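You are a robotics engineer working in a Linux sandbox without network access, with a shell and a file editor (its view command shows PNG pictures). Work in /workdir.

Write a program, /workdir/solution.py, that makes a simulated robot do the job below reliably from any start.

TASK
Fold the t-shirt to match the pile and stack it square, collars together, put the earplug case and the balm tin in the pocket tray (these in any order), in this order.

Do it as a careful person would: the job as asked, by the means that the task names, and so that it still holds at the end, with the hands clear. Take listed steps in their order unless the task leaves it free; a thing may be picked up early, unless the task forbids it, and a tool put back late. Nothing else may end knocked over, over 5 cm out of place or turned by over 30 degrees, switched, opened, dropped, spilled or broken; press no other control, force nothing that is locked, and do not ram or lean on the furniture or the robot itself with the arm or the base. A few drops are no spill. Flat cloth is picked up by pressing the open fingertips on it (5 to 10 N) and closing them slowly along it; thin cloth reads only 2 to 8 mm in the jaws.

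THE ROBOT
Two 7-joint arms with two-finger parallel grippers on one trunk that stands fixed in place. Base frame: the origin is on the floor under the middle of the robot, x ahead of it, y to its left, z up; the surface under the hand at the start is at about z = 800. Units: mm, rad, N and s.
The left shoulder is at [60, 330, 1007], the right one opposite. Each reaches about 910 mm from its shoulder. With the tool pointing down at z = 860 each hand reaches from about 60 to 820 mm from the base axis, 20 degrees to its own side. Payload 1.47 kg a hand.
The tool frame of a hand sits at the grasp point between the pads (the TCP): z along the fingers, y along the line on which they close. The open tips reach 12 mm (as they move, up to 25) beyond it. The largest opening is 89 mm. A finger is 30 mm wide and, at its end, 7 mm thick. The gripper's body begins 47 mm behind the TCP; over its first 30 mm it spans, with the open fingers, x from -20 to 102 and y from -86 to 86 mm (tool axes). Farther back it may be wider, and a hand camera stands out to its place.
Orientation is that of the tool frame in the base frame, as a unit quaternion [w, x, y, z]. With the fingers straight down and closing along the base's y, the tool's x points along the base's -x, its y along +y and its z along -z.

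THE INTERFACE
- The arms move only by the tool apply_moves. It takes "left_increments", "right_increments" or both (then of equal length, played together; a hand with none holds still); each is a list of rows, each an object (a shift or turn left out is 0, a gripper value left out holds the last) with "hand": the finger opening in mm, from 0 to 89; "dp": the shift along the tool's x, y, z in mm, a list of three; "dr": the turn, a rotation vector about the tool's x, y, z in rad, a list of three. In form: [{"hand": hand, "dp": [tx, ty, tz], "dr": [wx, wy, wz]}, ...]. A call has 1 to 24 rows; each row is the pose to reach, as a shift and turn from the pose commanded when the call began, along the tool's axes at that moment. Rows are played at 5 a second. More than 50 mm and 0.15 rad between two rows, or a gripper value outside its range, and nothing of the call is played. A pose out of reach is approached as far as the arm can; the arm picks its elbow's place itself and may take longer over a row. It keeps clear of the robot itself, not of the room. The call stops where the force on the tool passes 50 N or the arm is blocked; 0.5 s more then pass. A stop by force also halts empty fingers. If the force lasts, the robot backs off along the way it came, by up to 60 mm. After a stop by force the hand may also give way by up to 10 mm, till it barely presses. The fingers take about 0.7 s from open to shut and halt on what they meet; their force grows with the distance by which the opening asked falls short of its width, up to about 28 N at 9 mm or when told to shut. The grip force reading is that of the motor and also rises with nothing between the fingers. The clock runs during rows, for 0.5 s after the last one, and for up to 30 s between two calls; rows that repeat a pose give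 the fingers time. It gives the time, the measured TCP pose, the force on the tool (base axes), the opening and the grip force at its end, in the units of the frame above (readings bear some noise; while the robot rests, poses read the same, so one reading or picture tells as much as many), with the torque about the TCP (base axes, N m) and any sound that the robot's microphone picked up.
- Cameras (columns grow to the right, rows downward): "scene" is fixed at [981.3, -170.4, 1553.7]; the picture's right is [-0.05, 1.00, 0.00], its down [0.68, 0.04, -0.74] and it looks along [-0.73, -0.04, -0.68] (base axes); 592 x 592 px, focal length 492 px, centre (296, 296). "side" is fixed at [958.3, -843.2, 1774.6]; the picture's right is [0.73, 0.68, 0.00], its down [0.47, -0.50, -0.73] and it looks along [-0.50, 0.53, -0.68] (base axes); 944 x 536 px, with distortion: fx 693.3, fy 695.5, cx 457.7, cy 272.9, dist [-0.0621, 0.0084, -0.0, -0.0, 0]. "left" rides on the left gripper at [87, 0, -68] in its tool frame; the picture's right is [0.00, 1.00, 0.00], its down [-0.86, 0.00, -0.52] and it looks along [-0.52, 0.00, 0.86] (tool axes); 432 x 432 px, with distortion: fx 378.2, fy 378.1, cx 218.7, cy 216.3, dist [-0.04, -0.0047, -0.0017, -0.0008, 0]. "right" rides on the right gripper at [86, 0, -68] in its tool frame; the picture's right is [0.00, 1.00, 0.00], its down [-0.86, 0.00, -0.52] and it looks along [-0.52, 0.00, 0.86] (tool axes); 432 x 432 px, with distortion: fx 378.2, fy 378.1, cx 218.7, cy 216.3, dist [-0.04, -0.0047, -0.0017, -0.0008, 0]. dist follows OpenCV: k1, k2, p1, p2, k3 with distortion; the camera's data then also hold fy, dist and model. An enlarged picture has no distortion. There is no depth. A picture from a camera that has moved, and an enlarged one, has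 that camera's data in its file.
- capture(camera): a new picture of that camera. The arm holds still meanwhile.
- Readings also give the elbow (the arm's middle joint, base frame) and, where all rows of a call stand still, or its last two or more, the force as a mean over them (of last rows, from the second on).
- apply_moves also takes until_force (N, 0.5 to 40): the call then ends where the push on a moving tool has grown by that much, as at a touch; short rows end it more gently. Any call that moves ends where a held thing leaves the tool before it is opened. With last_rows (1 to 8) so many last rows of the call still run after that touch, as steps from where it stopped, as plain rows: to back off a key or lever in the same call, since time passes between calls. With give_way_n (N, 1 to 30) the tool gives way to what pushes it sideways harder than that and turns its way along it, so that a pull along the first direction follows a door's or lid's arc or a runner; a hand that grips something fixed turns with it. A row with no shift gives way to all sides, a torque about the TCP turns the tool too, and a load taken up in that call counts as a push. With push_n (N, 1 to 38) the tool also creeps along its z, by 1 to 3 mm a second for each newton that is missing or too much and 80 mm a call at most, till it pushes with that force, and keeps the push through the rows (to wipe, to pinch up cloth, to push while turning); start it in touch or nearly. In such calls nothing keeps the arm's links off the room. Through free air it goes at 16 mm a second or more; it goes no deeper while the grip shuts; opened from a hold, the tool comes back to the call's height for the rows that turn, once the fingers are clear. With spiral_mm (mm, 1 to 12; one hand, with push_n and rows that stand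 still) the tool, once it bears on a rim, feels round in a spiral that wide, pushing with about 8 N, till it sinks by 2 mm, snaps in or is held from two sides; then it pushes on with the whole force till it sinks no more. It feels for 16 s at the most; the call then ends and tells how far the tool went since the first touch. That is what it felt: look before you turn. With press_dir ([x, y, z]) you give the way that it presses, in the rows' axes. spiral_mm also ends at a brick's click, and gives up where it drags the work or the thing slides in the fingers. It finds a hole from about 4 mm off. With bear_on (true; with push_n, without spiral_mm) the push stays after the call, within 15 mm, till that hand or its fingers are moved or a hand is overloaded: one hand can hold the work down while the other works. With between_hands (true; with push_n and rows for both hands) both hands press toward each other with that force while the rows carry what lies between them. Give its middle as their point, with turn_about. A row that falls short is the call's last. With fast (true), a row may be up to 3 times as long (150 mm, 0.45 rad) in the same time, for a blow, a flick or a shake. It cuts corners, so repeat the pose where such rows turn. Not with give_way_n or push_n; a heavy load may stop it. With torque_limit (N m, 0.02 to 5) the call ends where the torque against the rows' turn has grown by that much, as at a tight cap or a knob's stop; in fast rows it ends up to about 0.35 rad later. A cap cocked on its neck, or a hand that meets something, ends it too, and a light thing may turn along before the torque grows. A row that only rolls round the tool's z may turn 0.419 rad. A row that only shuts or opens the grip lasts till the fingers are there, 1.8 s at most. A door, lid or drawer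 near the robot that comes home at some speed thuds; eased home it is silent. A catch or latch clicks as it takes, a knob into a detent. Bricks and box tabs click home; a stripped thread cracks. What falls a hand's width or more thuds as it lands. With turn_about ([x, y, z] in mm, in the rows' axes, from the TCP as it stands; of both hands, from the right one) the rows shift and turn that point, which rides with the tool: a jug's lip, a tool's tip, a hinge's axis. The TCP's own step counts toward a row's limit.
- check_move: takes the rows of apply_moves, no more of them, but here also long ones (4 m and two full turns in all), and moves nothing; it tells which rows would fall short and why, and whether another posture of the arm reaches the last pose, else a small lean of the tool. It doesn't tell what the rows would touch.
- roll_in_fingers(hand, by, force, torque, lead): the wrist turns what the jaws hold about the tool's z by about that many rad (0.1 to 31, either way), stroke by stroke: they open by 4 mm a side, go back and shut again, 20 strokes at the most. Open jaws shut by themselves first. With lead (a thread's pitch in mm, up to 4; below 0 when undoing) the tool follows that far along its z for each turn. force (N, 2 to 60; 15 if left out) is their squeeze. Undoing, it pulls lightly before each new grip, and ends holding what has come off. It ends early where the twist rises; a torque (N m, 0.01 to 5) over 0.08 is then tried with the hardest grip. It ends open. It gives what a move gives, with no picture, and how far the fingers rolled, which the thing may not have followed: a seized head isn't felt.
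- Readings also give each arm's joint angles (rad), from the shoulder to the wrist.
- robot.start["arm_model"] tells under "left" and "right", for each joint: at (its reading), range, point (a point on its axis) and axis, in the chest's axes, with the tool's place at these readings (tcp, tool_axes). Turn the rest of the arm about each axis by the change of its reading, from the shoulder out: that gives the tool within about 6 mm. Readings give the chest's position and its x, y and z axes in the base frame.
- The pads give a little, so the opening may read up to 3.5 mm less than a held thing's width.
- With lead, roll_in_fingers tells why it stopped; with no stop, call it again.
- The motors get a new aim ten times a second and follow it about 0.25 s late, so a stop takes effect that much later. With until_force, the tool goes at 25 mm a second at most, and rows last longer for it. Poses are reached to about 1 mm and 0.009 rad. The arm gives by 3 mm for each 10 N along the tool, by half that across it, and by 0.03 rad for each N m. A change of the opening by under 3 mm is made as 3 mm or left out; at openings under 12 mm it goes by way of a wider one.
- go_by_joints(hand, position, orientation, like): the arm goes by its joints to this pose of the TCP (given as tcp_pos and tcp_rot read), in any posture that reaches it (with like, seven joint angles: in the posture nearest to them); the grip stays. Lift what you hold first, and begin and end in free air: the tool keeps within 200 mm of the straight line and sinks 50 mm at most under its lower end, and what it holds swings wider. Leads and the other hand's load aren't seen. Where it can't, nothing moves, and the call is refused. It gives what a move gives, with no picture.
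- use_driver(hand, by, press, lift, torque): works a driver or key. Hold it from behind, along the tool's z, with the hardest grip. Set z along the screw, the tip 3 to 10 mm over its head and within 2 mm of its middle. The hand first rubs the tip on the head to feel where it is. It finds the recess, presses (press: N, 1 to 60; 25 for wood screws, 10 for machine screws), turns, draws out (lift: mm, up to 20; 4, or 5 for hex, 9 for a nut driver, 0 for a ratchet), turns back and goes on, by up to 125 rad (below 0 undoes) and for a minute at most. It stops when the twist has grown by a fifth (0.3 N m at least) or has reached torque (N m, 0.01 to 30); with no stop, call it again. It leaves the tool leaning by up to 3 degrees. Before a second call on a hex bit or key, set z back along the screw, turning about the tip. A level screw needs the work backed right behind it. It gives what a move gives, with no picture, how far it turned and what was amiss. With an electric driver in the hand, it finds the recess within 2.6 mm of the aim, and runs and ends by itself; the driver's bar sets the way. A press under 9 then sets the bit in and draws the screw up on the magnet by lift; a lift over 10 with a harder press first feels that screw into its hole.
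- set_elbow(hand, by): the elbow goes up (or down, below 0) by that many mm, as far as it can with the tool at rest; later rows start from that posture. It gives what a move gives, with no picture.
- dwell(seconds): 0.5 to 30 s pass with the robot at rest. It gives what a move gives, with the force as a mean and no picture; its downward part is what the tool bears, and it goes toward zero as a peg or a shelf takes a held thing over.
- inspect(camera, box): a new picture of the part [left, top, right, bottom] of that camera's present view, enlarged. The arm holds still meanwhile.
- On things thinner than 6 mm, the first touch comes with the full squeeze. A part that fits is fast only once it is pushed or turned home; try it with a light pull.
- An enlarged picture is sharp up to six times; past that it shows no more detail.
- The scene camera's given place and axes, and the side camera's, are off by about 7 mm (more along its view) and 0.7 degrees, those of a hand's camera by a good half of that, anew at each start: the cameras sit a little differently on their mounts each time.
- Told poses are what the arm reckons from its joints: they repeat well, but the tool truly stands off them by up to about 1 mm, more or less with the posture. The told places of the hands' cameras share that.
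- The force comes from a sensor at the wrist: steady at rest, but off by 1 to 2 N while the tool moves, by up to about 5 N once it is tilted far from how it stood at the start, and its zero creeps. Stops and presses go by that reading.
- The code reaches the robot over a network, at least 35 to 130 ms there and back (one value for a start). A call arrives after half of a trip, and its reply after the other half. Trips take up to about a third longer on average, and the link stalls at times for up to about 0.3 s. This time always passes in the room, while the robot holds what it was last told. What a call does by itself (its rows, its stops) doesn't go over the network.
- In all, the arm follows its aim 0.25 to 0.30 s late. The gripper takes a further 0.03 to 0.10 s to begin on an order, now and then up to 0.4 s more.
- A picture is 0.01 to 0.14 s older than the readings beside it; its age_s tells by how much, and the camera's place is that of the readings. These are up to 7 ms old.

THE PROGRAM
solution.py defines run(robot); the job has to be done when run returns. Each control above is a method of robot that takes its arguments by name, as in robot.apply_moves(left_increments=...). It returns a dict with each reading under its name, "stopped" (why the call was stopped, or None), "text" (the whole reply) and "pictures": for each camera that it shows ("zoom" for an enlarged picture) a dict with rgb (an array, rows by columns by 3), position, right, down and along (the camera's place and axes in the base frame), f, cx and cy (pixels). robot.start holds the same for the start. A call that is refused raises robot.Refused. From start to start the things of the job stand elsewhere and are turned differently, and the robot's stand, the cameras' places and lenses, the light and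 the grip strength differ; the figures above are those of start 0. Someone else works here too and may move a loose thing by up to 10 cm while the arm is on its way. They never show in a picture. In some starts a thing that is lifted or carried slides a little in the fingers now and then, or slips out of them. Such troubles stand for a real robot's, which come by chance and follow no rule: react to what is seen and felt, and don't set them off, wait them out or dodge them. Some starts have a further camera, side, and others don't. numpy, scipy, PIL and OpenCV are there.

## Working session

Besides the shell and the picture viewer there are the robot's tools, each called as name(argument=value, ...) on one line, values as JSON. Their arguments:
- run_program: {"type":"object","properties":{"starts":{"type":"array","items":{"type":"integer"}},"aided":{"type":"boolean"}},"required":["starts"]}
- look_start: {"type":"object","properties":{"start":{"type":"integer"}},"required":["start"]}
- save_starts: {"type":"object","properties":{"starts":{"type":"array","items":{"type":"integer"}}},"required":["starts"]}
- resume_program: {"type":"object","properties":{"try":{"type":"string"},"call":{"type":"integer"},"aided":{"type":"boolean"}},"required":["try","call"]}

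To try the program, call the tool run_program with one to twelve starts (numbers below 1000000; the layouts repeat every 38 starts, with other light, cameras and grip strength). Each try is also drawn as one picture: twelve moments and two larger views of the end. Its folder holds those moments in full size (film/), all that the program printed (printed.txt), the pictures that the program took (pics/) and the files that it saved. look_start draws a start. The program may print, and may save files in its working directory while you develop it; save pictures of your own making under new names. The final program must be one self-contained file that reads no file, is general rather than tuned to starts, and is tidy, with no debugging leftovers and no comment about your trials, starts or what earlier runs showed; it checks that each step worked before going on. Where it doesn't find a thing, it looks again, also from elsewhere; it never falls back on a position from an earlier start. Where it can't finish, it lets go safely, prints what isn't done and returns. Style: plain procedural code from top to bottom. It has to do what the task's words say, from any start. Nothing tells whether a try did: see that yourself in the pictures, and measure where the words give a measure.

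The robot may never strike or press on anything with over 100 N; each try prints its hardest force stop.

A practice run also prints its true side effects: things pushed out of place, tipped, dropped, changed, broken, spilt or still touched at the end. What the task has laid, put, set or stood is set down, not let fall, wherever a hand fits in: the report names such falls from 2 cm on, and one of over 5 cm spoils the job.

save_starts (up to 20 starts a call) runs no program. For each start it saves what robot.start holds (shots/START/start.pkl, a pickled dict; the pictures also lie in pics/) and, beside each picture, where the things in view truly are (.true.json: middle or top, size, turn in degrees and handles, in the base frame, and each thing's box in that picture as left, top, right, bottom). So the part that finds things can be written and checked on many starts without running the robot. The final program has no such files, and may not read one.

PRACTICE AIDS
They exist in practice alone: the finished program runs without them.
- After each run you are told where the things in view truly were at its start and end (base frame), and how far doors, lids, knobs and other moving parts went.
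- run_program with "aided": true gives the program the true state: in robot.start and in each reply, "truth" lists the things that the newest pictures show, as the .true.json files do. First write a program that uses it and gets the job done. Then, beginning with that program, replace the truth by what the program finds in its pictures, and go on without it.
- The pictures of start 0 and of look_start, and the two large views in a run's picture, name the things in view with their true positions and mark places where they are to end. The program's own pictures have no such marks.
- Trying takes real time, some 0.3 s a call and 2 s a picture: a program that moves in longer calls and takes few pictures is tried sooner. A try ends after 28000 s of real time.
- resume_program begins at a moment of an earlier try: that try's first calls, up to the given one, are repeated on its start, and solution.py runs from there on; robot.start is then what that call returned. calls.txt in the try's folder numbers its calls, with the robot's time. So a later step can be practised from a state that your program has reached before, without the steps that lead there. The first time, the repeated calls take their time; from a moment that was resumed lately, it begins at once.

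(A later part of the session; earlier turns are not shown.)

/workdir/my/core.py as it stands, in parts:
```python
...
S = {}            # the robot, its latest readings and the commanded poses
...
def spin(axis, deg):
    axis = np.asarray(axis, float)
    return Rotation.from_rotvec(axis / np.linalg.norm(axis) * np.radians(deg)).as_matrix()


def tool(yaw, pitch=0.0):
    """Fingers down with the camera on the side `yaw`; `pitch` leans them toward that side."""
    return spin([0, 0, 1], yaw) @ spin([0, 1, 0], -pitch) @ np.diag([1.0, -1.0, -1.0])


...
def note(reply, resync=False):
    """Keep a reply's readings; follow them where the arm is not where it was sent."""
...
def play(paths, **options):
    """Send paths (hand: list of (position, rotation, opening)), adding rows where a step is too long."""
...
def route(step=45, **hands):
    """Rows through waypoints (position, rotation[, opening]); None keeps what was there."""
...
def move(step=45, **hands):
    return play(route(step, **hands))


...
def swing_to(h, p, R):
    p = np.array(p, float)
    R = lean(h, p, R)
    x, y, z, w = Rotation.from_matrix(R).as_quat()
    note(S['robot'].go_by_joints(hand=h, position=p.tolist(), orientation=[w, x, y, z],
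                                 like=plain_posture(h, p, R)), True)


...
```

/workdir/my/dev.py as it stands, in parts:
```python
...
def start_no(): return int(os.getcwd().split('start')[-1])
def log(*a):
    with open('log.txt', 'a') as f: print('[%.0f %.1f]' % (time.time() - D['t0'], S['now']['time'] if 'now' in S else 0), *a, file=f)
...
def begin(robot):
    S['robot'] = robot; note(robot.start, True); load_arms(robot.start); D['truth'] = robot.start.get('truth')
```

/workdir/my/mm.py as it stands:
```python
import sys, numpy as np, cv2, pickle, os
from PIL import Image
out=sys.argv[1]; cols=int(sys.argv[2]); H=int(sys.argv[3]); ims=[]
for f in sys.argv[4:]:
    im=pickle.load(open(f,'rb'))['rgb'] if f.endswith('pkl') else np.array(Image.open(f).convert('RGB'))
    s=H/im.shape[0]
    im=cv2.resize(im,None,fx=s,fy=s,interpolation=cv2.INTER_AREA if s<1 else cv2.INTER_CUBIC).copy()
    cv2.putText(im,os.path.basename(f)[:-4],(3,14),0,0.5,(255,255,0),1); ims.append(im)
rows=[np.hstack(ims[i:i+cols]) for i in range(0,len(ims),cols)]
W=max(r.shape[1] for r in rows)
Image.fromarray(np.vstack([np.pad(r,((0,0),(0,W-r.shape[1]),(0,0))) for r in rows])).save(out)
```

View /workdir/my/m1.png

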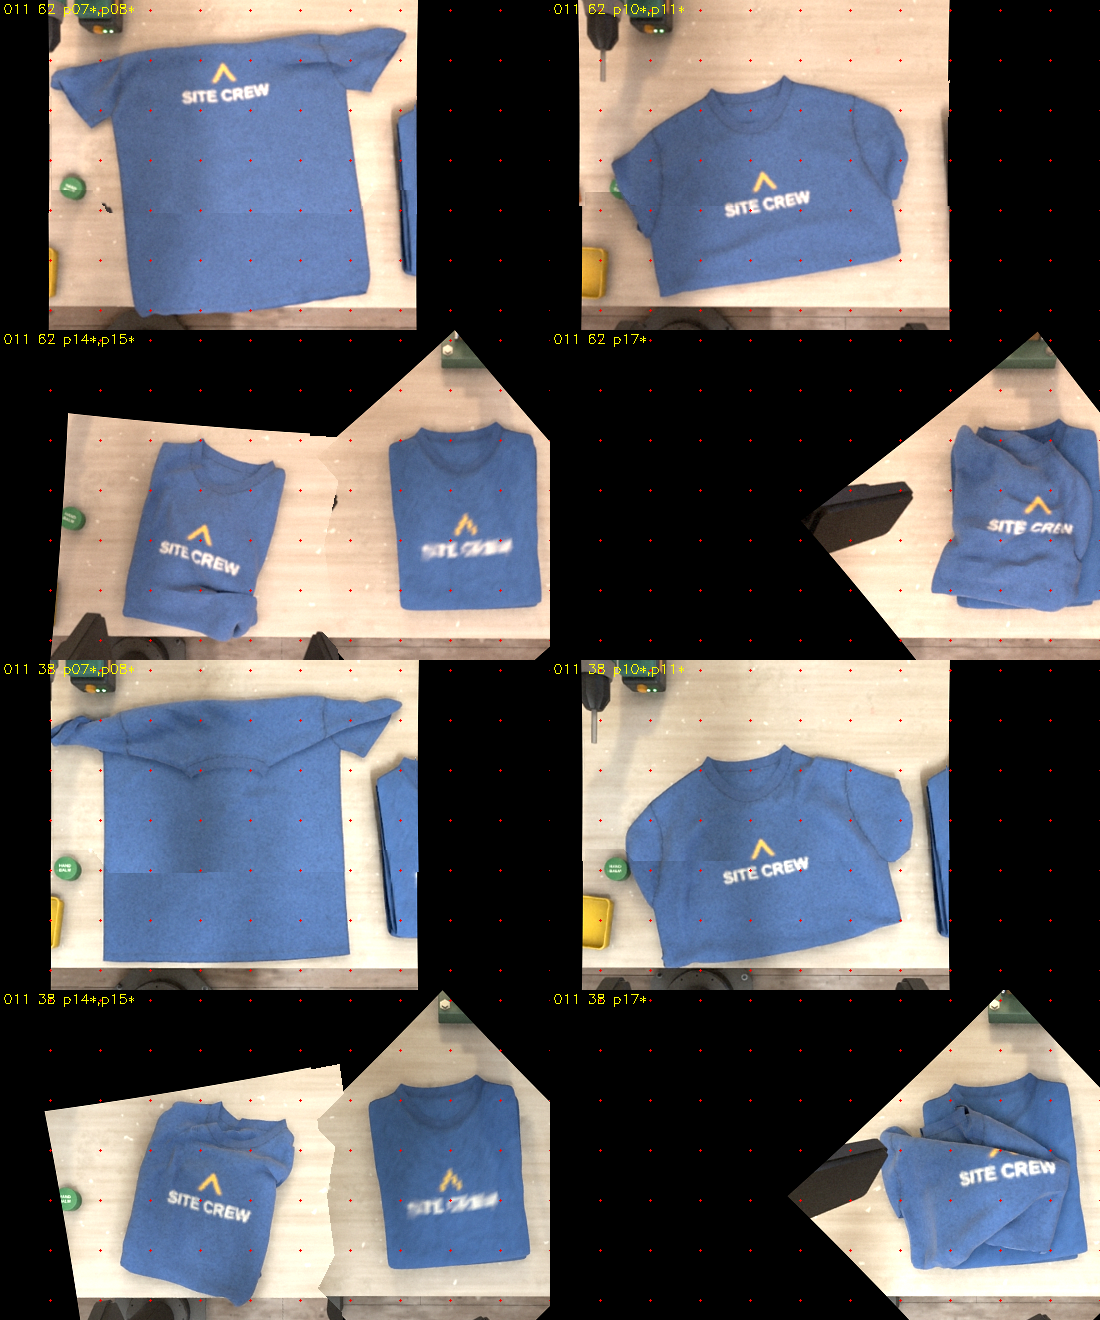

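```bash
cd /workdir; cut -c1-260 runs/012_start118/log.txt; cut -c1-200 runs/012_start42/log.txt | head -30; grep -H "reach" runs/011_*/log.txt | sed 's/F\[[^]]*\]//g; s/approached as far as the arm can//' | cut -c1-230
```

```text
[6 4.6]     l[ 380.  300. 1121.] F[-0. -0.  0.] g88.8 r[ 366. -283. 1085.] F[ 0. -0. -0.] g88.8 
[13 9.4]     l[ 380.  300. 1121.] F[-0. -0.  0.] g88.8 r[ 527. -701. 1217.] F[0. 0. 0.] g88.8 
[14 9.4] SLABS [(809.0, [547.0, -768.0], -97.0), (829.0, [543.0, -755.0], -94.0)]
[18 12.3]     l[ 380.  300. 1121.] F[-0.  0. -0.] g88.8 r[ 338. -742.  820.] F[-2.  0.  4.] g89.2 
[18 12.3] push -15 0
[28 13.6]     l[ 380.  300. 1121.] F[-0. -0.  0.] g88.8 r[ 400. -759.  821.] F[-4.  1.  6.] g89.9 
[28 13.6] tcp [ 401. -758.  818.]
[34 15.1]     l[ 380.  300. 1121.] F[-0. -0. -0.] g88.8 r[ 386. -758.  909.] F[0. 0. 0.] g88.8 
[36 17.3]     l[ 380.  300. 1121.] F[ 0. -0.  0.] g88.8 r[ 514. -729. 1217.] F[ 0. -0.  0.] g88.8 
[37 17.3] SLABS [(809.0, [608.0, -779.0], -96.0), (829.0, [603.0, -766.0], -94.0)]
[40 19.9]     l[ 380.  300. 1121.] F[-0. -0.  0.] g88.8 r[ 399. -752.  819.] F[-0.  0.  0.] g88.8 
[40 19.9] push -28 0
[44 21.3]     l[ 380.  300. 1121.] F[-0. -0.  0.] g88.8 r[ 456. -779.  819.] F[-1.  0.  0.] g88.8 
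[44 21.3] tcp [ 456. -779.  818.]
[46 22.7]     l[ 380.  300. 1121.] F[-0. -0.  0.] g88.8 r[ 441. -779.  908.] F[ 0.  0. -0.] g88.8 
[50 25.2]     l[ 380.  300. 1121.] F[-0. -0.  0.] g88.8 r[ 572. -741. 1218.] F[0. 0. 0.] g88.8 
[51 25.2] SLABS [(809.0, [668.0, -785.0], -92.0), (829.0, [661.0, -776.0], -89.0)]
[54 27.8]     l[ 380.  300. 1121.] F[0. 0. 0.] g88.8 r[ 456. -781.  820.] F[-1. -0.  4.] g89.2 
[54 27.8] push 0 -15
[56 29.3]     l[ 380.  300. 1121.] F[-0.  0. -0.] g88.8 r[ 471. -786.  817.] F[-4.  1.  3.] g88.8 stopped in row 4 (right hand): the force on the tool passed its limit at 71 N (the readings are from after the stop); the commanded pose is now the measured one
[56 29.3] TROUBLE stopped in row 4 (right hand): the force on the tool passed its limit at 71 N (the readings are from after the stop); the commanded pose is now the measured one
[4 4.6]     l[ 380.  301. 1120.] F[-0.  0.  0.] g88.9 r[ 477. -464. 1106.] F[0. 0. 0.] g88.9 
[12 11.5]     l[ 380.  300. 1120.] F[0. 0. 0.] g88.9 r[ 527. -700. 1217.] F[-0.  0.  0.] g88.9 
[13 11.5] SLABS [(809.0, [547.0, -768.0], -97.0), (829.0, [543.0, -755.0], -94.0)]
[16 14.9]     l[ 380.  300. 1120.] F[-0.  0.  0.] g88.9 r[ 544. -756.  855.] F[-0. -0. -0.] g88.9 
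[16 14.9] press 3
[22 17.1]     l[ 380.  300. 1120.] F[0. 0. 0.] g88.9 r[ 544. -756.  850.] F[ 0. -0.  3.] g88.9 
[28 18.7]     l[ 380.  300. 1120.] F[0. 0. 0.] g88.9 r[ 505. -755.  850.] F[2. 0. 2.] g89.3 
[33 20.4]     l[ 380.  300. 1120.] F[-0. -0. -0.] g88.9 r[ 504. -755.  907.] F[-0. -0.  0.] g88.9 
[36 22.9]     l[ 380.  300. 1120.] F[ 0. -0.  0.] g88.9 r[ 513. -729. 1214.] F[-0. -0. -0.] g88.9 
[37 22.9] SLABS [(809.0, [546.0, -769.0], -97.0), (829.0, [542.0, -755.0], -94.0)]
[40 25.5]     l[ 380.  300. 1120.] F[-0. -0.  0.] g88.9 r[ 542. -755.  853.] F[-0.  0.  1.] g88.9 
[40 25.5] press 10
[50 27.7]     l[ 380.  300. 1120.] F[-0.  0.  0.] g88.9 r[ 542. -756.  848.] F[-2.  2. 10.] g89.3 
[59 29.2]     l[ 379.  300. 1120.] F[-0.  0.  0.] g88.9 r[ 578. -758.  847.] F[-6.  0. 10.] g89.6 
[64 30.2]     l[ 380.  300. 1120.] F[0. 0. 0.] g88.9 r[ 581. -755.  900.] F[-0.  0. -0.] g88.9 
[68 33.2]     l[ 380.  300. 1120.] F[-0.  0. -0.] g88.9 r[ 512. -729. 1209.] F[-0. -0.  0.] g88.9 
[69 33.2] SLABS [(809.0, [578.0, -771.0], -97.0), (829.0, [573.0, -757.0], -94.0)]
[73 35.8]     l[ 380.  300. 1120.] F[ 0. -0.  0.] g88.9 r[ 577. -754.  850.] F[ 0. -0.  5.] g89.3 
[73 35.8] press 25
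[82 38.0]     l[ 379.  301. 1120.] F[ 0. -0.  0.] g88.9 r[ 577. -754.  847.] F[-8.  7. 26.] g89.3 
[89 39.5]     l[ 380.  301. 1120.] F[0. 0. 0.] g88.9 r[ 549. -754.  846.] F[11.  0. 22.] g89.6 
[100 41.3]     l[ 380.  300. 1120.] F[0. 0. 0.] g88.9 r[ 538. -755.  884.] F[-0. -0.  0.] g88.9 
[104 43.6]     l[ 380.  300. 1120.] F[-0. -0.  0.] g88.9 r[ 540. -732. 1218.] F[-0. -0.  0.] g88.9 
[105 43.6] SLABS [(809.0, [548.0, -771.0], -97.0), (829.0, [544.0, -757.0], -94.0)]
runs/011_start38/log.txt:[1154 96.4]     l[ 302. -227.  927.]  g6.7 r[ 517. -201.  948.]  g7.2  left hand out of reach, : row 4 (row 4: the arm would meet the other arm; short by 28.0 mm and 0.0 rad)
runs/011_start39/log.txt:[961 84.6]     l[ 286. -139.  859.]  g4.0 r[ 341. -568.  842.]  g5.2  left hand out of reach, : row 14 (row 14: the arm would meet the other arm; short by 29.0 mm and 0.035 rad)
runs/011_start39/log.txt:[987 87.4]     l[ 252. -145.  924.]  g44.4 r[ 305. -574.  905.]  g45.1  left hand out of reach, : row 6 (row 6: the arm would meet the other arm; short by 16.0 mm and 0.0 rad) right hand out of reach, appr
runs/011_start39/log.txt:[989 88.1]     l[ 252. -145.  924.]  g44.4 r[ 305. -574.  905.]  g45.1 stopped in row 1 (left hand): the arm was blocked (arm near the other arm); the commanded pose is now the measured one left hand out o
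runs/011_start39/log.txt:[991 89.0]     l[ 252. -145.  924.]  g44.4 r[ 305. -574.  905.]  g88.8  right hand out of reach, : row 1 (row 1: the arm would meet the other arm; short by 42.0 mm and 0.122 rad)
runs/011_start39/log.txt:[994 89.9]     l[ 252. -145.  924.]  g44.4 r[ 305. -574.  905.]  g88.8  right hand out of reach, : row 1 (row 1: the arm would meet the other arm; short by 43.0 mm and 0.105 rad)
runs/011_start42/log.txt:[1116 83.8]     l[275. -98. 901.]  g44.6 r[ 339. -524.  919.]  g45.4  left hand out of reach, : row 6 (row 6: the arm would meet the other arm; short by 19.0 mm and 0.0 rad)
runs/011_start42/log.txt:[1120 85.2]     l[275. -98. 902.]  g44.6 r[ 338. -525.  958.]  g45.4  left hand out of reach, : row 1 (row 1: the arm would meet the other arm; short by 39.0 mm and 0.0 rad)
runs/011_start42/log.txt:[1138 95.4]     l[ 345. -147.  935.]  g44.6 r[ 569. -133.  972.]  g44.6  left hand out of reach, : row 12 (row 12: the arm would meet the other arm; short by 4.0 mm and 0.07 rad)
runs/011_start42/log.txt:[1242 103.8]     l[ 363. -204.  907.]  g6.8 r[ 577. -180.  918.]  g5.0  left hand out of reach, : row 3 (row 3: the arm would meet the other arm; short by 14.0 mm and 0.0 rad)
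runs/011_start46/log.txt:[1147 96.2]     l[ 337. -244.  869.]  g44.9 r[ 398. -673.  890.]  g44.4  left hand out of reach, : row 5 (row 5: the arm would meet the other arm; short by 26.0 mm and 0.0 rad)
runs/011_start46/log.txt:[1348 122.1]     l[ 386. -382. 1201.]  g4.8 r[ 604. -453. 1185.]  g7.1  left hand out of reach, : row 7 (row 7: the arm would meet the other arm; short by 20.0 mm and 0.017 rad)
runs/011_start47/log.txt:[1008 84.7]     l[ 339. -184.  845.]  g4.6 r[ 582. -543.  842.]  g4.2  left hand out of reach, : row 14 (row 14: the arm would meet the other arm; short by 9.0 mm and 0.017 rad)
runs/011_start47/log.txt:[1027 86.9]     l[ 337. -185.  851.]  g44.5 r[ 572. -550.  864.]  g44.8  left hand out of reach, : row 4 (row 4: the arm would meet the other arm; short by 17.0 mm and 0.0 rad)
runs/011_start50/log.txt:[1056 84.1]     l[ 260. -151.  931.]  g3.6 r[ 547. -473.  910.]  g3.6  left hand out of reach, : row 11 (row 11: the arm would meet the other arm; short by 32.0 mm and 0.052 rad)
runs/011_start50/log.txt:[1079 86.1]     l[ 249. -162.  974.]  g44.4 r[ 531. -488.  961.]  g45.2  left hand out of reach, : row 5 (row 5: the arm would meet the other arm; short by 10.0 mm and 0.0 rad)
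runs/011_start50/log.txt:[1083 87.5]     l[ 249. -163. 1021.]  g44.4 r[ 532. -488. 1041.]  g45.2  left hand out of reach, : row 2 (row 2: the arm would meet the other arm; short by 33.0 mm and 0.0 rad)
runs/011_start50/log.txt:[1099 96.2]     l[ 364. -116.  984.]  g44.4 r[ 425. -235. 1155.]  g45.2  left hand out of reach, : row 6 (row 6: the arm would meet the other arm; short by 13.0 mm and 0.07 rad) right hand out of reach, ap
runs/011_start52/log.txt:[1059 80.6]     l[ 281. -118.  895.]  g3.9 r[ 560. -449.  885.]  g5.5  left hand out of reach, : row 12 (row 12: the arm would meet the other arm; short by 14.0 mm and 0.017 rad)
runs/011_start52/log.txt:[1080 82.5]     l[ 281. -118.  899.]  g45.2 r[ 554. -455.  908.]  g44.9  left hand out of reach, : row 4 (row 4: the arm would meet the other arm; short by 21.0 mm and 0.0 rad)
runs/011_start52/log.txt:[1370 111.6]     l[ 432. -155.  862.]  g6.2 r[ 331. -358.  874.]  g7.0  right hand out of reach, : row 13 (row 13: joint 4 at its end (1 is at the shoulder); short by 19.0 mm and 0.017 rad)
runs/011_start52/log.txt:[1612 146.3]     l[ 381.  300. 1119.]  g88.9 r[ 336. -349. 1004.]  g88.5  right hand out of reach, : row 9 (row 9: the arm would meet the robot's body; short by 8.0 mm and 0.017 rad)
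runs/011_start59/log.txt:[649 38.2]     l[ 410.  177. 1083.]  g4.4 r[387. 129. 947.]  g60.1  right hand out of reach, : row 15 (row 15: the arm would meet the other arm; short by 19.0 mm and 0.052 rad)
runs/011_start59/log.txt:[664 39.1]     l[ 410.  177. 1083.]  g4.4 r[387. 129. 947.]  g60.1  right hand out of reach, : row 1 (row 1: the arm would meet the other arm; short by 12.0 mm and 0.017 rad)
runs/011_start59/log.txt:[678 39.9]     l[ 410.  177. 1083.]  g4.4 r[387. 129. 947.]  g60.1  right hand out of reach, : row 1 (row 1: the arm would meet the other arm; short by 35.0 mm and 0.052 rad)
runs/011_start59/log.txt:[691 40.7]     l[ 410.  177. 1083.]  g4.4 r[387. 129. 947.]  g60.1  right hand out of reach, : row 1 (row 1: the arm would meet the other arm; short by 36.0 mm and 0.052 rad)
runs/011_start59/log.txt:[704 41.6]     l[ 410.  177. 1083.]  g4.4 r[387. 129. 947.]  g60.1  right hand out of reach, : row 1 (row 1: the arm would meet the other arm; short by 37.0 mm and 0.052 rad)
runs/011_start59/log.txt:[718 42.4]     l[ 410.  177. 1083.]  g4.4 r[387. 129. 947.]  g60.1  right hand out of reach, : row 1 (row 1: the arm would meet the other arm; short by 37.0 mm and 0.052 rad)
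runs/011_start59/log.txt:[730 43.2]     l[ 410.  177. 1083.]  g4.4 r[387. 129. 947.]  g60.1  right hand out of reach, : row 1 (row 1: the arm would meet the other arm; short by 37.0 mm and 0.052 rad)
runs/011_start59/log.txt:[744 44.0]     l[ 410.  177. 1083.]  g4.4 r[386. 129. 948.]  g60.1  right hand out of reach, : row 1 (row 1: the arm would meet the other arm; short by 39.0 mm and 0.0 rad)
runs/011_start62/log.txt:[989 86.6]     l[ 348. -188.  873.]  g3.7 r[ 412. -609.  864.]  g4.4  left hand out of reach, : row 13 (row 13: the arm would meet the other arm; short by 15.0 mm and 0.017 rad)
runs/011_start62/log.txt:[1009 89.4]     l[ 334. -191.  904.]  g44.5 r[ 386. -614.  912.]  g44.5  left hand out of reach, : row 5 (row 5: the arm would meet the other arm; short by 20.0 mm and 0.0 rad)
```

```bash
cd /workdir; grep -H "B truth" runs/011_*/log.txt; grep -H -A1 "===== air" runs/011_*/log.txt | grep truth | cut -c1-260; python3 - <<'E'
import json,glob
for k in (0,8):
    for f in sorted(glob.glob(f'/workdir/shots/{k}/pics/*scene.true.json')):
        print(json.dumps(json.load(open(f)))[:2500])
E
```

```text
runs/011_start38/log.txt:[521 31.4] B truth [ 404. -458.] vision [ 416. -470.]
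runs/011_start39/log.txt:[498 36.5] B truth [ 616. -360.] vision [ 624. -348.]
runs/011_start42/log.txt:[539 35.7] B truth [ 485. -455.] vision [ 488. -464.]
runs/011_start46/log.txt:[559 40.1] B truth [ 611. -490.] vision [ 636. -502.]
runs/011_start47/log.txt:[485 33.5] B truth [ 661. -352.] vision [ 666. -354.]
runs/011_start50/log.txt:[547 35.7] B truth [ 545. -315.] vision [ 572. -302.]
runs/011_start52/log.txt:[530 32.6] B truth [ 619. -259.] vision [ 620. -284.]
runs/011_start62/log.txt:[515 40.2] B truth [ 681. -422.] vision [ 684. -434.]
runs/011_start38/log.txt-[195 14.5] truth {'centre': [445.0, -282.0, 1134.0], 'own_corners': [[401.0, -248.0, 1049.0], [365.0, -311.0, 1017.0], [453.0, -342.0, 932.0], [434.0, -207.0, 959.0]], 'neck': [522.0, -328.0, 1003.0], 'lies_open': 0.09, 'top_z': 1350.0
runs/011_start39/log.txt-[187 16.9] truth {'centre': [449.0, -323.0, 1138.0], 'own_corners': [[399.0, -299.0, 1045.0], [356.0, -345.0, 1016.0], [492.0, -376.0, 947.0], [424.0, -244.0, 963.0]], 'neck': [520.0, -310.0, 1005.0], 'lies_open': 0.09, 'top_z': 1350.0
runs/011_start42/log.txt-[203 18.2] truth {'centre': [450.0, -268.0, 1141.0], 'own_corners': [[413.0, -228.0, 1054.0], [352.0, -279.0, 1013.0], [470.0, -319.0, 943.0], [431.0, -187.0, 970.0]], 'neck': [543.0, -280.0, 1013.0], 'lies_open': 0.1, 'top_z': 1349.0}
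runs/011_start46/log.txt-[216 21.5] truth {'centre': [443.0, -366.0, 1138.0], 'own_corners': [[394.0, -327.0, 1051.0], [365.0, -375.0, 1019.0], [466.0, -431.0, 945.0], [433.0, -278.0, 963.0]], 'neck': [507.0, -393.0, 1003.0], 'lies_open': 0.09, 'top_z': 1351.0
runs/011_start47/log.txt-[192 16.7] truth {'centre': [448.0, -276.0, 1144.0], 'own_corners': [[404.0, -244.0, 1056.0], [366.0, -301.0, 1015.0], [458.0, -343.0, 957.0], [421.0, -199.0, 969.0]], 'neck': [528.0, -281.0, 1014.0], 'lies_open': 0.09, 'top_z': 1348.0
runs/011_start50/log.txt-[227 17.6] truth {'centre': [448.0, -278.0, 1134.0], 'own_corners': [[414.0, -240.0, 1051.0], [350.0, -293.0, 1013.0], [445.0, -338.0, 930.0], [443.0, -200.0, 964.0]], 'neck': [523.0, -312.0, 1006.0], 'lies_open': 0.09, 'top_z': 1349.0
runs/011_start52/log.txt-[209 15.3] truth {'centre': [447.0, -226.0, 1139.0], 'own_corners': [[405.0, -206.0, 1052.0], [354.0, -259.0, 1016.0], [465.0, -282.0, 939.0], [429.0, -151.0, 964.0]], 'neck': [520.0, -244.0, 1011.0], 'lies_open': 0.09, 'top_z': 1353.0
runs/011_start59/log.txt-[203 16.3] truth {'centre': [451.0, -269.0, 1143.0], 'own_corners': [[418.0, -234.0, 1054.0], [341.0, -282.0, 1012.0], [464.0, -305.0, 942.0], [446.0, -188.0, 975.0]], 'neck': [541.0, -282.0, 1018.0], 'lies_open': 0.1, 'top_z': 1349.0}
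runs/011_start62/log.txt-[191 20.6] truth {'centre': [445.0, -375.0, 1133.0], 'own_corners': [[403.0, -340.0, 1051.0], [350.0, -410.0, 1016.0], [462.0, -438.0, 930.0], [430.0, -303.0, 960.0]], 'neck': [522.0, -403.0, 1002.0], 'lies_open': 0.09, 'top_z': 1351.0
{"time_s": 0.0, "things": [{"name": "blue crew t-shirt", "centre": [480.0, -499.0, 845.0], "corners": [[603.0, -559.0, 804.0], [572.0, -444.0, 850.0], [377.0, -435.0, 802.0], [383.0, -591.0, 832.0]], "top_z": 943.0, "own_corners": [[373.0, -510.0, 808.0], [492.0, -492.0, 801.0], [379.0, -567.0, 801.0], [406.0, -442.0, 801.0]], "lies_open": 0.11, "neck": [609.0, -528.0, 803.0], "box": [60, 339, 181, 476]}, {"name": "earplug case", "centre": [461.0, 128.0, 810.0], "size": [50.0, 36.0, 20.0], "yaw": -61.0, "tilt": 0, "foot_top_z": [800.0, 820.0], "box": [466, 400, 502, 429]}, {"name": "pocket tray", "top": [355.0, 95.0, 804.0], "size": [124.0, 94.0], "yaw": -97.0}, {"name": "balm tin", "centre": [456.0, 17.0, 810.0], "size": [46.0, 46.0, 21.0], "yaw": -90.0, "tilt": 0, "foot_top_z": [800.0, 821.0], "box": [406, 395, 434, 423]}, {"name": "pocket tray", "centre": [355.0, 95.0, 812.0], "size": [130.0, 100.0, 25.0], "yaw": -97.0, "tilt": 0, "foot_top_z": [800.0, 825.0], "box": [419, 338, 494, 393]}, {"name": "drill driver chuck", "centre": [737.0, -40.0, 1007.0], "moves": "turns", "axis": [1.0, 0.0, 0.0], "pivot": [780.0, -40.0, 1007.0], "now": -0.0, "shut_open": [0.0, 360.0], "box": [413, 460, 453, 535]}]}
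{"time_s": 0.0, "things": [{"name": "blue crew t-shirt", "centre": [562.0, -656.0, 845.0], "corners": [[687.0, -712.0, 804.0], [652.0, -598.0, 850.0], [457.0, -596.0, 802.0], [470.0, -758.0, 825.0]], "top_z": 943.0, "own_corners": [[456.0, -671.0, 808.0], [573.0, -649.0, 801.0], [463.0, -728.0, 801.0], [486.0, -601.0, 801.0]], "lies_open": 0.12, "neck": [692.0, -681.0, 803.0], "box": [60, 363, 185, 517]}, {"name": "earplug case", "centre": [593.0, -25.0, 810.0], "size": [50.0, 36.0, 20.0], "yaw": -117.0, "tilt": 0, "foot_top_z": [800.0, 820.0], "box": [452, 343, 480, 366]}, {"name": "pocket tray", "top": [479.0, -67.0, 804.0], "size": [124.0, 94.0], "yaw": -96.0}, {"name": "balm tin", "centre": [596.0, -161.0, 810.0], "size": [46.0, 46.0, 21.0], "yaw": -68.0, "tilt": 0, "foot_top_z": [800.0, 821.0], "box": [389, 361, 415, 387]}, {"name": "pocket tray", "centre": [479.0, -67.0, 812.0], "size": [130.0, 100.0, 25.0], "yaw": -96.0, "tilt": 0, "foot_top_z": [800.0, 825.0], "box": [385, 282, 462, 338]}]}
```

```bash
cd /workdir; head -c 1500 runs/011_start62/calls.txt; echo; python3 - <<'E'
import pickle,glob,numpy as np
np.set_printoptions(precision=2,suppress=True,linewidth=200)
for r in ('011_start62','011_start46','011_start39'):
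    for f in sorted(glob.glob(f'/workdir/runs/{r}/p*.pkl')):
        d=pickle.load(open(f,'rb'))['readings']
        print(f.split('/')[-1][:14].ljust(14), np.array(d['left_tcp_pos']).round(), np.array(d['left_joint angles']), np.array(d['right_tcp_pos']).round(), np.array(d['right_joint angles']))
st=pickle.load(open('/workdir/shots/0/start.pkl','rb'))
print(st['arm_model']['left'])
E
```

```text
1 0.1 s capture
2 6.4 s go_by_joints
3 11.1 s go_by_joints
4 12.3 s apply_moves
5 12.4 s capture
6 14.8 s apply_moves
7 17.2 s apply_moves
8 20.6 s apply_moves
9 20.7 s capture
10 23.9 s apply_moves
11 24.0 s capture
12 27.2 s apply_moves
13 33.4 s apply_moves
14 35.0 s apply_moves
15 37.0 s apply_moves
16 40.2 s apply_moves
17 40.2 s capture
18 43.3 s apply_moves
19 45.1 s apply_moves
20 46.0 s apply_moves
21 46.8 s apply_moves
22 49.3 s apply_moves
23 53.3 s apply_moves
24 57.1 s apply_moves
25 57.2 s capture
26 62.1 s apply_moves
27 64.1 s apply_moves
28 68.1 s apply_moves
29 69.4 s apply_moves
30 69.5 s capture
31 71.3 s apply_moves
32 71.4 s capture
33 75.3 s apply_moves
34 76.4 s apply_moves
35 77.2 s apply_moves
36 79.3 s apply_moves
37 83.1 s apply_moves
38 83.1 s capture
39 86.6 s apply_moves
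40 89.4 s apply_moves
41 93.6 s apply_moves
42 95.0 s apply_moves
43 95.1 s capture
44 97.7 s apply_moves
45 97.8 s capture
46 102.7 s apply_moves
47 103.9 s apply_moves
48 104.7 s apply_moves
49 105.5 s apply_moves
50 107.5 s apply_moves
51 111.2 s apply_moves
52 111.3 s capture
53 115.3 s apply_moves
54 115.4 s capture
55 119.4 s apply_moves
56 121.2 s apply_moves
57 124.6 s apply_moves
58 127.7 s apply_moves
59 127.7 s capture
60 131.2 s apply_moves
61 131.3 s capture
62 133.8 s apply_moves
63 134.8 s apply_moves
64 135.6 s apply_moves
65 137.6 s apply_moves
66 141.0 s apply_moves
67 141.1 s capture
68 143.8 s apply_moves
69 145.8 s apply_moves
70 147.2 s apply_moves
71 149.3
p01_heap_scene [ 443.  446. 1056.] [-1.07 -0.35  0.65  2.06  0.21  1.37  2.65] [ 296. -394. 1182.] [-1.1  -0.8   0.39  1.98  0.29  1.9   2.43]
p02_heap_right [ 400.  330. 1150.] [-0.72 -0.12 -0.06  2.35  1.32  2.15 -2.25] [ 446. -606. 1147.] [-0.53 -0.14 -0.31  1.79  0.5   1.39 -1.44]
p03_air_left.p [ 400.  330. 1150.] [-0.72 -0.12 -0.06  2.35  1.32  2.15 -2.25] [ 429. -379. 1351.] [-0.24 -0.04  0.1   0.91  0.    2.1  -0.62]
p04_air_left.p [ 414. -222.  998.] [ 0.13  0.36  0.85  1.99  2.21  0.43 -2.65] [ 429. -380. 1350.] [-0.24 -0.04  0.1   0.91  0.    2.09 -0.63]
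p05_layB_right [ 306.   -9. 1080.] [ 0.15 -0.78  0.47  2.58  1.24  0.96 -1.41] [ 593. -536. 1128.] [-0.41 -0.08  0.04  1.89 -0.    0.8   0.  ]
p06_spread_sce [ 320.  -62. 1330.] [-0.01 -0.47  0.48  1.71  0.94  1.34 -0.97] [ 396. -778. 1330.] [-1.06  0.32 -0.35  0.86  0.97  1.77  0.72]
p07_lay1_right [ 379.  300. 1120.] [-0.46 -0.76  0.28  2.27  0.38  1.42 -0.78] [ 597. -410. 1338.] [-0.3   0.07  0.12  1.06  0.09  1.47 -0.17]
p08_lay1_right [ 380.  300. 1120.] [-0.46 -0.76  0.28  2.27  0.38  1.42 -0.78] [ 327. -410. 1337.] [-0.38 -0.72 -0.05  1.72  0.18  1.64 -0.37]
p09_lay2_scene [ 675. -131. 1206.] [ 0.28  0.66  0.71  0.9  -0.57  0.92 -0.54] [ 751. -549. 1206.] [-0.42  0.52  0.2   0.92 -0.13  1.09  1.15]
p10_lay2_right [ 381.  299. 1120.] [ 0.33 -0.73 -0.2   2.28 -0.05  1.34 -0.36] [ 362. -371. 1338.] [-0.46 -0.68  0.09  1.7   0.24  1.6  -0.31]
p11_lay2_right [ 381.  299. 1120.] [ 0.33 -0.73 -0.2   2.28 -0.05  1.34 -0.36] [ 591. -371. 1339.] [-0.42  0.03  0.33  1.11  0.04  1.46 -0.08]
p12_jp_scene.p [ 356. -287. 1303.] [ 0.79  0.41  0.54  0.91 -0.3   1.13  0.98] [ 568. -343. 1306.] [-0.49  0.19  0.61  0.91 -0.14  1.78  0.3 ]
p13_jp_scene.p [ 307. -470. 1090.] [ 1.04  0.86  0.47  0.89 -0.53  0.6   1.24] [ 519. -527. 1091.] [-0.77  0.08  0.39  1.6  -0.03  1.46 -0.12]
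p14_drag_right [ 381.  300. 1120.] [-1.92  1.05  2.52  2.23 -0.6   1.57  0.2 ] [ 471. -794. 1219.] [-0.78  0.13 -0.07  1.37  0.01  1.09 -0.01]
p15_drag_right [ 381.  300. 1120.] [-1.92  1.05  2.52  2.23 -0.6   1.57  0.2 ] [ 397. -354. 1217.] [-0.47 -0.84  0.2   2.18  0.27  1.26 -0.24]
p16_drag_scene [ 381.  300. 1120.] [-1.92  1.05  2.52  2.23 -0.6   1.57  0.2 ] [ 503. -771.  894.] [-0.9   0.59  0.16  1.44 -0.09  1.11 -0.77]
p17_drag_right [ 381.  300. 1120.] [-1.92  1.05  2.52  2.23 -0.6   1.57  0.2 ] [ 472. -841. 1218.] [-0.88  0.28 -0.02  1.17  0.01  1.14 -0.  ]
p18_drag_scene [ 381.  300. 1120.] [-1.92  1.05  2.52  2.23 -0.6   1.57  0.2 ] [ 472. -841. 1218.] [-0.88  0.28 -0.02  1.17  0.01  1.14 -0.  ]
p19_drag_right [ 381.  300. 1120.] [-1.92  1.05  2.52  2.23 -0.6   1.57  0.2 ] [ 377. -547.  999.] [-1.24 -0.96  1.11  2.84 -1.09  0.52  2.19]
p01_heap_scene [ 449.  429. 1099.] [-1.42 -0.49  0.9   1.92  0.38  1.55  2.55] [ 343. -419. 1146.] [-1.13 -0.69  0.49  2.03  0.31  1.74  2.46]
p02_heap_right [ 400.  330. 1150.] [-0.65 -0.12 -0.13  2.35  1.31  2.14 -2.25] [ 527. -676. 1148.] [-0.68  0.26 -0.21  1.32  0.59  1.49 -1.43]
p03_air_left.p [ 400.  330. 1150.] [-0.65 -0.12 -0.13  2.35  1.31  2.14 -2.25] [ 429. -380. 1349.] [-0.17 -0.05  0.04  0.94  0.    2.08 -0.62]
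p04_air_left.p [ 418. -197. 1001.] [ 0.07  0.28  0.86  2.06  2.16  0.5  -2.59] [ 429. -380. 1350.] [-0.17 -0.04  0.04  0.93  0.    2.08 -0.62]
p05_layB_right [ 507.   20. 1081.] [-0.05 -0.12  0.41  2.09  1.04  0.93 -1.59] [ 494. -627. 1127.] [-0.21 -0.25 -0.35  2.04 -0.14  0.8   0.1 ]
p06_spread_sce [ 290. -113. 1329.] [ 0.09 -0.43  0.56  1.69  0.86  1.2  -0.84] [ 365. -826. 1330.] [-0.83  0.38 -0.83  0.87  1.12  1.74 -2.6 ]
p07_lay1_right [ 381.  299. 1121.] [-0.39 -0.74  0.25  2.26  0.34  1.41 -0.74] [ 615. -463. 1335.] [ 0.62  0.3  -1.3   1.01  0.6   1.5  -0.46]
p08_lay1_right [ 381.  299. 1121.] [-0.39 -0.74  0.25  2.26  0.34  1.41 -0.74] [ 379. -461. 1338.] [ 0.65 -0.74 -0.48  1.61 -0.42  1.63  0.05]
p09_lay2_scene [ 719. -178. 1207.] [ 0.37  0.79  0.58  0.85 -0.64  0.53 -0.47] [ 794. -607. 1206.] [ 0.04  0.77 -0.91  0.83  0.8   0.93  0.76]
p10_lay2_right [ 382.  300. 1120.] [ 0.48 -0.75 -0.3   2.28 -0.13  1.34 -0.28] [ 405. -421. 1336.] [ 0.08 -0.56 -0.23  1.63 -0.05  1.51 -0.15]
p11_lay2_right [ 382.  300. 1120.] [ 0.48 -0.75 -0.3   2.28 -0.13  1.34 -0.28] [ 618. -422. 1336.] [ 0.08  0.13 -0.35  1.02  0.18  1.44 -0.22]
p12_jp_scene.p [ 403. -318. 1305.] [ 0.67  0.53  0.75  0.88 -0.52  0.94  1.01] [ 624. -378. 1305.] [ 0.13  0.23 -0.29  0.91  0.09  1.58  0.14]
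p13_jp_scene.p [ 386. -382. 1201.] [ 0.78  0.7   0.73  0.89 -0.62  0.86  1.11] [ 604. -453. 1185.] [-0.03  0.4  -0.32  0.91  0.13  1.79 -0.03]
p14_drag_right [ 380.  300. 1118.] [-1.82  1.13  2.5   2.23 -0.67  1.63  0.27] [ 510. -833. 1218.] [-0.28  0.42 -0.83  1.12  0.41  1.15 -0.18]
p15_drag_right [ 380.  300. 1118.] [-1.82  1.13  2.5   2.23 -0.67  1.63  0.27] [ 445. -385. 1217.] [ 0.26 -0.67 -0.24  2.09 -0.26  1.18  0.21]
p16_drag_scene [ 380.  300. 1118.] [-1.82  1.13  2.5   2.23 -0.67  1.63  0.27] [ 537. -822.  895.] [-0.65  0.9  -0.3   0.95  0.23  1.33  0.66]
p17_drag_right [ 379.  300. 1118.] [-1.82  1.13  2.5   2.23 -0.67  1.63  0.27] [ 477. -874. 1217.] [-0.75  0.39 -0.25  1.06  0.12  1.12 -0.05]
p18_drag_scene [ 379.  300. 1118.] [-1.82  1.13  2.5   2.23 -0.67  1.63  0.27] [ 477. -874. 1217.] [-0.75  0.39 -0.25  1.06  0.12  1.12 -0.05]
p19_drag_right [ 379.  300. 1118.] [-1.82  1.13  2.5   2.23 -0.67  1.63  0.27] [ 390. -591. 1000.] [-0.61 -0.35  0.41  2.73 -1.66  1.08  2.42]
p01_heap_scene [ 462.  -22. 1094.] [ 0.58  0.21  0.17  1.42 -0.04  1.52 -2.4 ] [ 426. -471. 1128.] [-1.25 -0.38  0.69  1.85  0.24  1.59  2.55]
p02_heap_right [ 400.  330. 1150.] [-0.57 -0.12 -0.2   2.35  1.31  2.13 -2.25] [ 427. -553. 1147.] [-0.44 -0.33 -0.3   1.97  0.43  1.33 -1.33]
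p03_air_left.p [ 400.  330. 1149.] [-0.57 -0.12 -0.2   2.35  1.31  2.13 -2.25] [ 430. -339. 1350.] [-0.17 -0.04  0.14  0.92  0.01  2.1  -0.52]
p04_air_left.p [ 408. -163. 1000.] [-0.03  0.15  0.88  2.2   2.15  0.6  -2.52] [ 430. -339. 1349.] [-0.17 -0.04  0.14  0.92  0.01  2.1  -0.52]
p05_layB_right [ 256.   41. 1080.] [ 0.03 -1.13  0.41  2.73  1.22  1.26 -1.38] [ 543. -489. 1127.] [-0.45 -0.29  0.12  2.09  0.06  0.8  -0.04]
p06_spread_sce [ 272.  -12. 1330.] [-0.09 -0.69  0.37  1.84  1.03  1.54 -1.03] [ 347. -726. 1330.] [-1.09  0.27 -0.39  0.85  0.98  2.03  0.72]
p07_lay1_right [ 380.  300. 1121.] [-0.62 -0.79  0.37  2.25  0.45  1.47 -0.87] [ 548. -359. 1336.] [-0.22 -0.14  0.12  1.31  0.07  1.43 -0.09]
p08_lay1_right [ 380.  300. 1121.] [-0.62 -0.79  0.37  2.25  0.46  1.47 -0.86] [ 279. -359. 1336.] [-0.23 -0.87 -0.02  1.77  0.11  1.71 -0.2 ]
p09_lay2_scene [ 635.  -79. 1203.] [ 0.13  0.65  1.    0.87 -0.68  1.29 -0.54] [ 710. -500. 1206.] [-0.37  0.46  0.2   0.9  -0.11  1.33  1.18]
p10_lay2_right [ 252. -145.  924.] [ 0.56  0.36  0.99  1.97 -1.    1.29  0.59] [ 305. -574.  905.] [-1.55 -0.48  0.41  2.77  1.11  1.01 -0.5 ]
p11_lay2_right [ 252. -145.  924.] [ 0.56  0.36  0.99  1.97 -1.    1.29  0.59] [ 305. -574.  905.] [-1.55 -0.48  0.41  2.77  1.11  1.01 -0.5 ]
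p12_lay2_scene [ 252. -145.  924.] [ 0.56  0.36  0.99  1.97 -1.    1.29  0.59] [ 305. -574.  905.] [-1.55 -0.48  0.41  2.77  1.11  1.01 -0.5 ]
p13_lay2_left. [ 252. -145.  924.] [ 0.56  0.36  0.99  1.97 -1.    1.29  0.59] [ 305. -574.  905.] [-1.55 -0.48  0.41  2.77  1.11  1.01 -0.5 ]
p14_lay2_right [ 252. -145.  924.] [ 0.56  0.36  0.99  1.97 -1.    1.29  0.59] [ 305. -574.  905.] [-1.55 -0.48  0.41  2.77  1.11  1.01 -0.5 ]
{'at': [0.71384, -0.24347, 0.12479, 1.80676, 0.02967, 1.5769, -2.3068], 'range': [[-3.05433, 3.05433], [-2.02458, 2.05949], [-3.05433, 3.05433], [-0.05236, 3.15905], [-3.05433, 3.05433], [-1.65806, 3.10669], [-3.05433, 3.05433]], 'point': [[60.0, 330.0, 0.0], [60.0, 330.0, 0.0], [6.6, 376.2, 284.4], [40.5, 338.2, 296.9], [268.4, 83.1, 376.3], [268.4, 83.1, 376.3], [319.4, 26.7, 279.3]], 'axis': [[0.0, 0.0, -1.0], [0.6547, 0.7559, 0.0], [0.1822, -0.1578, -0.9705], [0.7409, 0.6709, 0.03], [-0.6711, 0.7414, -0.0057], [0.7414, 0.6711, 0.0003], [0.0, -0.0004, 1.0]], 'slides': [False, False, False, False, False, False, False], 'tcp': [319.4, 26.8, 129.5], 'tool_axes': [[-1.0, 0.0004, 0.0], [0.0004, 1.0, 0.0004], [0.0, 0.0004, -1.0]]}
```

```bash
cd /workdir; ls runs/011_start46/pics | head -40; python3 my/mm.py my/m1.png 3 420 runs/011_start46/p12* runs/011_start46/p13* runs/011_start46/p09* runs/011_start62/p12* runs/011_start62/p13* runs/011_start62/p06*
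```

```text
000_left.json
000_left.png
000_right.json
000_right.png
000_scene.json
000_scene.png
000_side.json
000_side.png
001_scene.json
001_scene.png
007_right.json
007_right.png
012_left.json
012_left.png
015_left.json
015_left.png
023_right.json
023_right.png
032_scene.json
032_scene.png
039_right.json
039_right.png
041_right.json
041_right.png
049_scene.json
049_scene.png
056_right.json
056_right.png
058_right.json
058_right.png
066_scene.json
066_scene.png
068_scene.json
068_scene.png
074_right.json
074_right.png
077_right.json
077_right.png
088_scene.json
088_scene.png
```

View /workdir/my/m1.png

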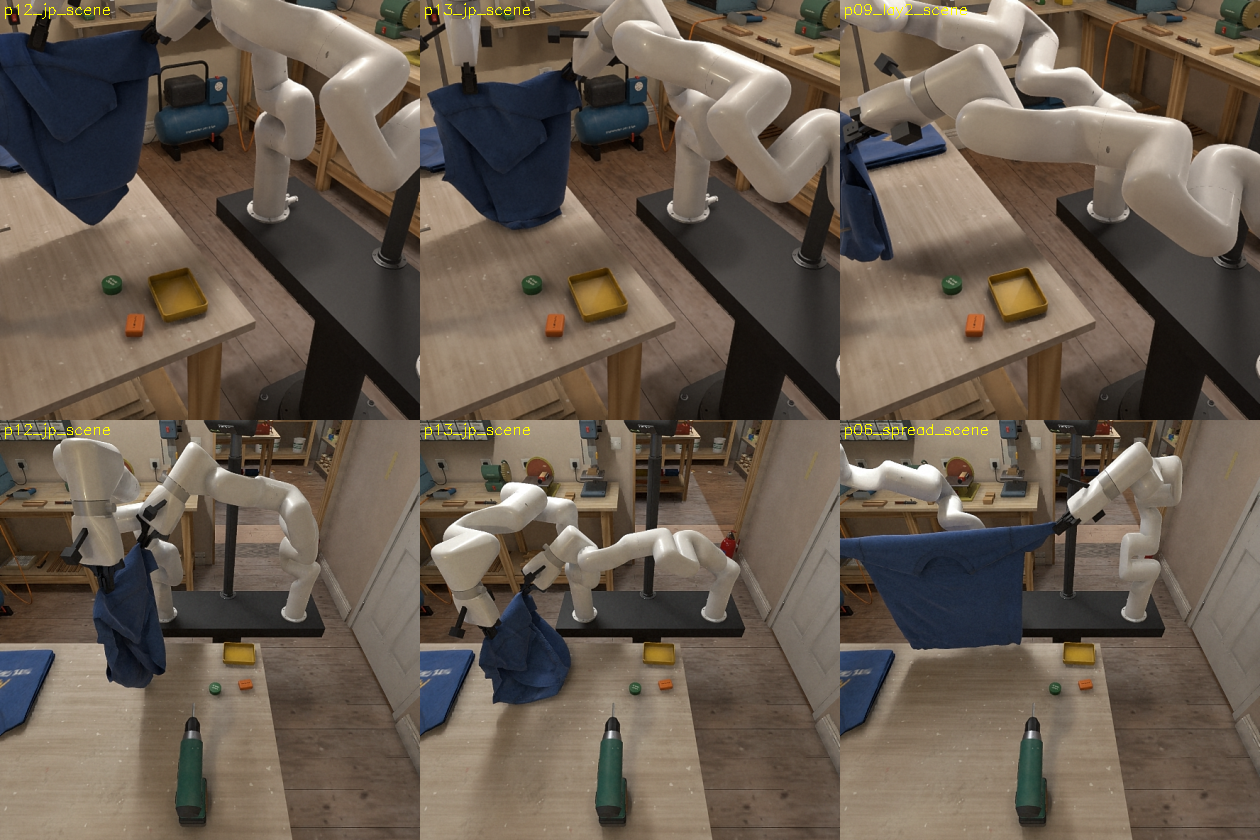

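```bash
cd /workdir; cat > my/e6.py <<'E'

def run(robot):
    begin(robot); k = start_no(); rng = np.random.default_rng(k); out = []
    def rec(kind, r):
        out.append((kind, r['left_joint angles'], r['right_joint angles'], r['left_tcp_pos'], r['left_tcp_rot'], r['right_tcp_pos'], r['right_tcp_rot'], r['left_finger_gap'], r['right_finger_gap'], r['text'], r['left_elbow'], r['right_elbow']))
        pickle.dump(out, open('probe.pkl', 'wb'))
    t0 = time.time()
    try:
        move(left=([380, 300, 1120], tool(-30, 15), 10))
        while time.time() - t0 < 480:
            try:
                swing_to('left', [400, 200, 1080], tool(-60, 15)); rec('swing', S['now'])
                pr = np.array([rng.uniform(380, 680), rng.uniform(-520, -50), rng.uniform(930, 1200)])
                if pr[1] < -450: pr[2] = max(pr[2], 1020)
                Rr = tool(rng.choice([-90, 0, 90, 90]), rng.uniform(0, 30))
                swing_to('right', pr, Rr); rec('swing', S['now'])
                if rng.random() < 0.5:
                    note(robot.set_elbow(hand='right', by=-float(rng.uniform(20, 120))), True); rec('elbow', S['now'])
                rec('hand', move(right=(None, None, float(rng.choice([0, 50])))))
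                for j in range(4):
                    pl = np.array([rng.uniform(200, 400), rng.uniform(-480, -150), rng.uniform(880, 1100)])
                    Rl = spin([0, 1, 0], -rng.uniform(-10, 30)) @ tool(rng.uniform(-100, -50), rng.uniform(0, 55))
                    home = S['left']
                    path = route(left=(pl, Rl, float(rng.choice([0, 50]))))['left'][:24]
                    rec('go', play({'left': path})); note(S['now'], True)
                    rec('back', move(left=(S['left'][0] + [30, 130, 0], None))); note(S['now'], True)
                rec('back', move(left=([400, 100, 1080], tool(-60, 15))))
            except robot.Refused as e: log('refused', e)
        r = robot.check_move(left_increments=[{'dp': [0, 0, -50]}, {'dp': [900, 0, -50]}]); log(r.keys(), r['text'], {k: v for k, v in r.items() if k not in ('text', 'pictures')})
    except Exception:
        import traceback; log(traceback.format_exc())
    raise SystemExit
E
cat my/core.py my/dev.py my/e6.py > solution.py
```

```text
(no output)
```

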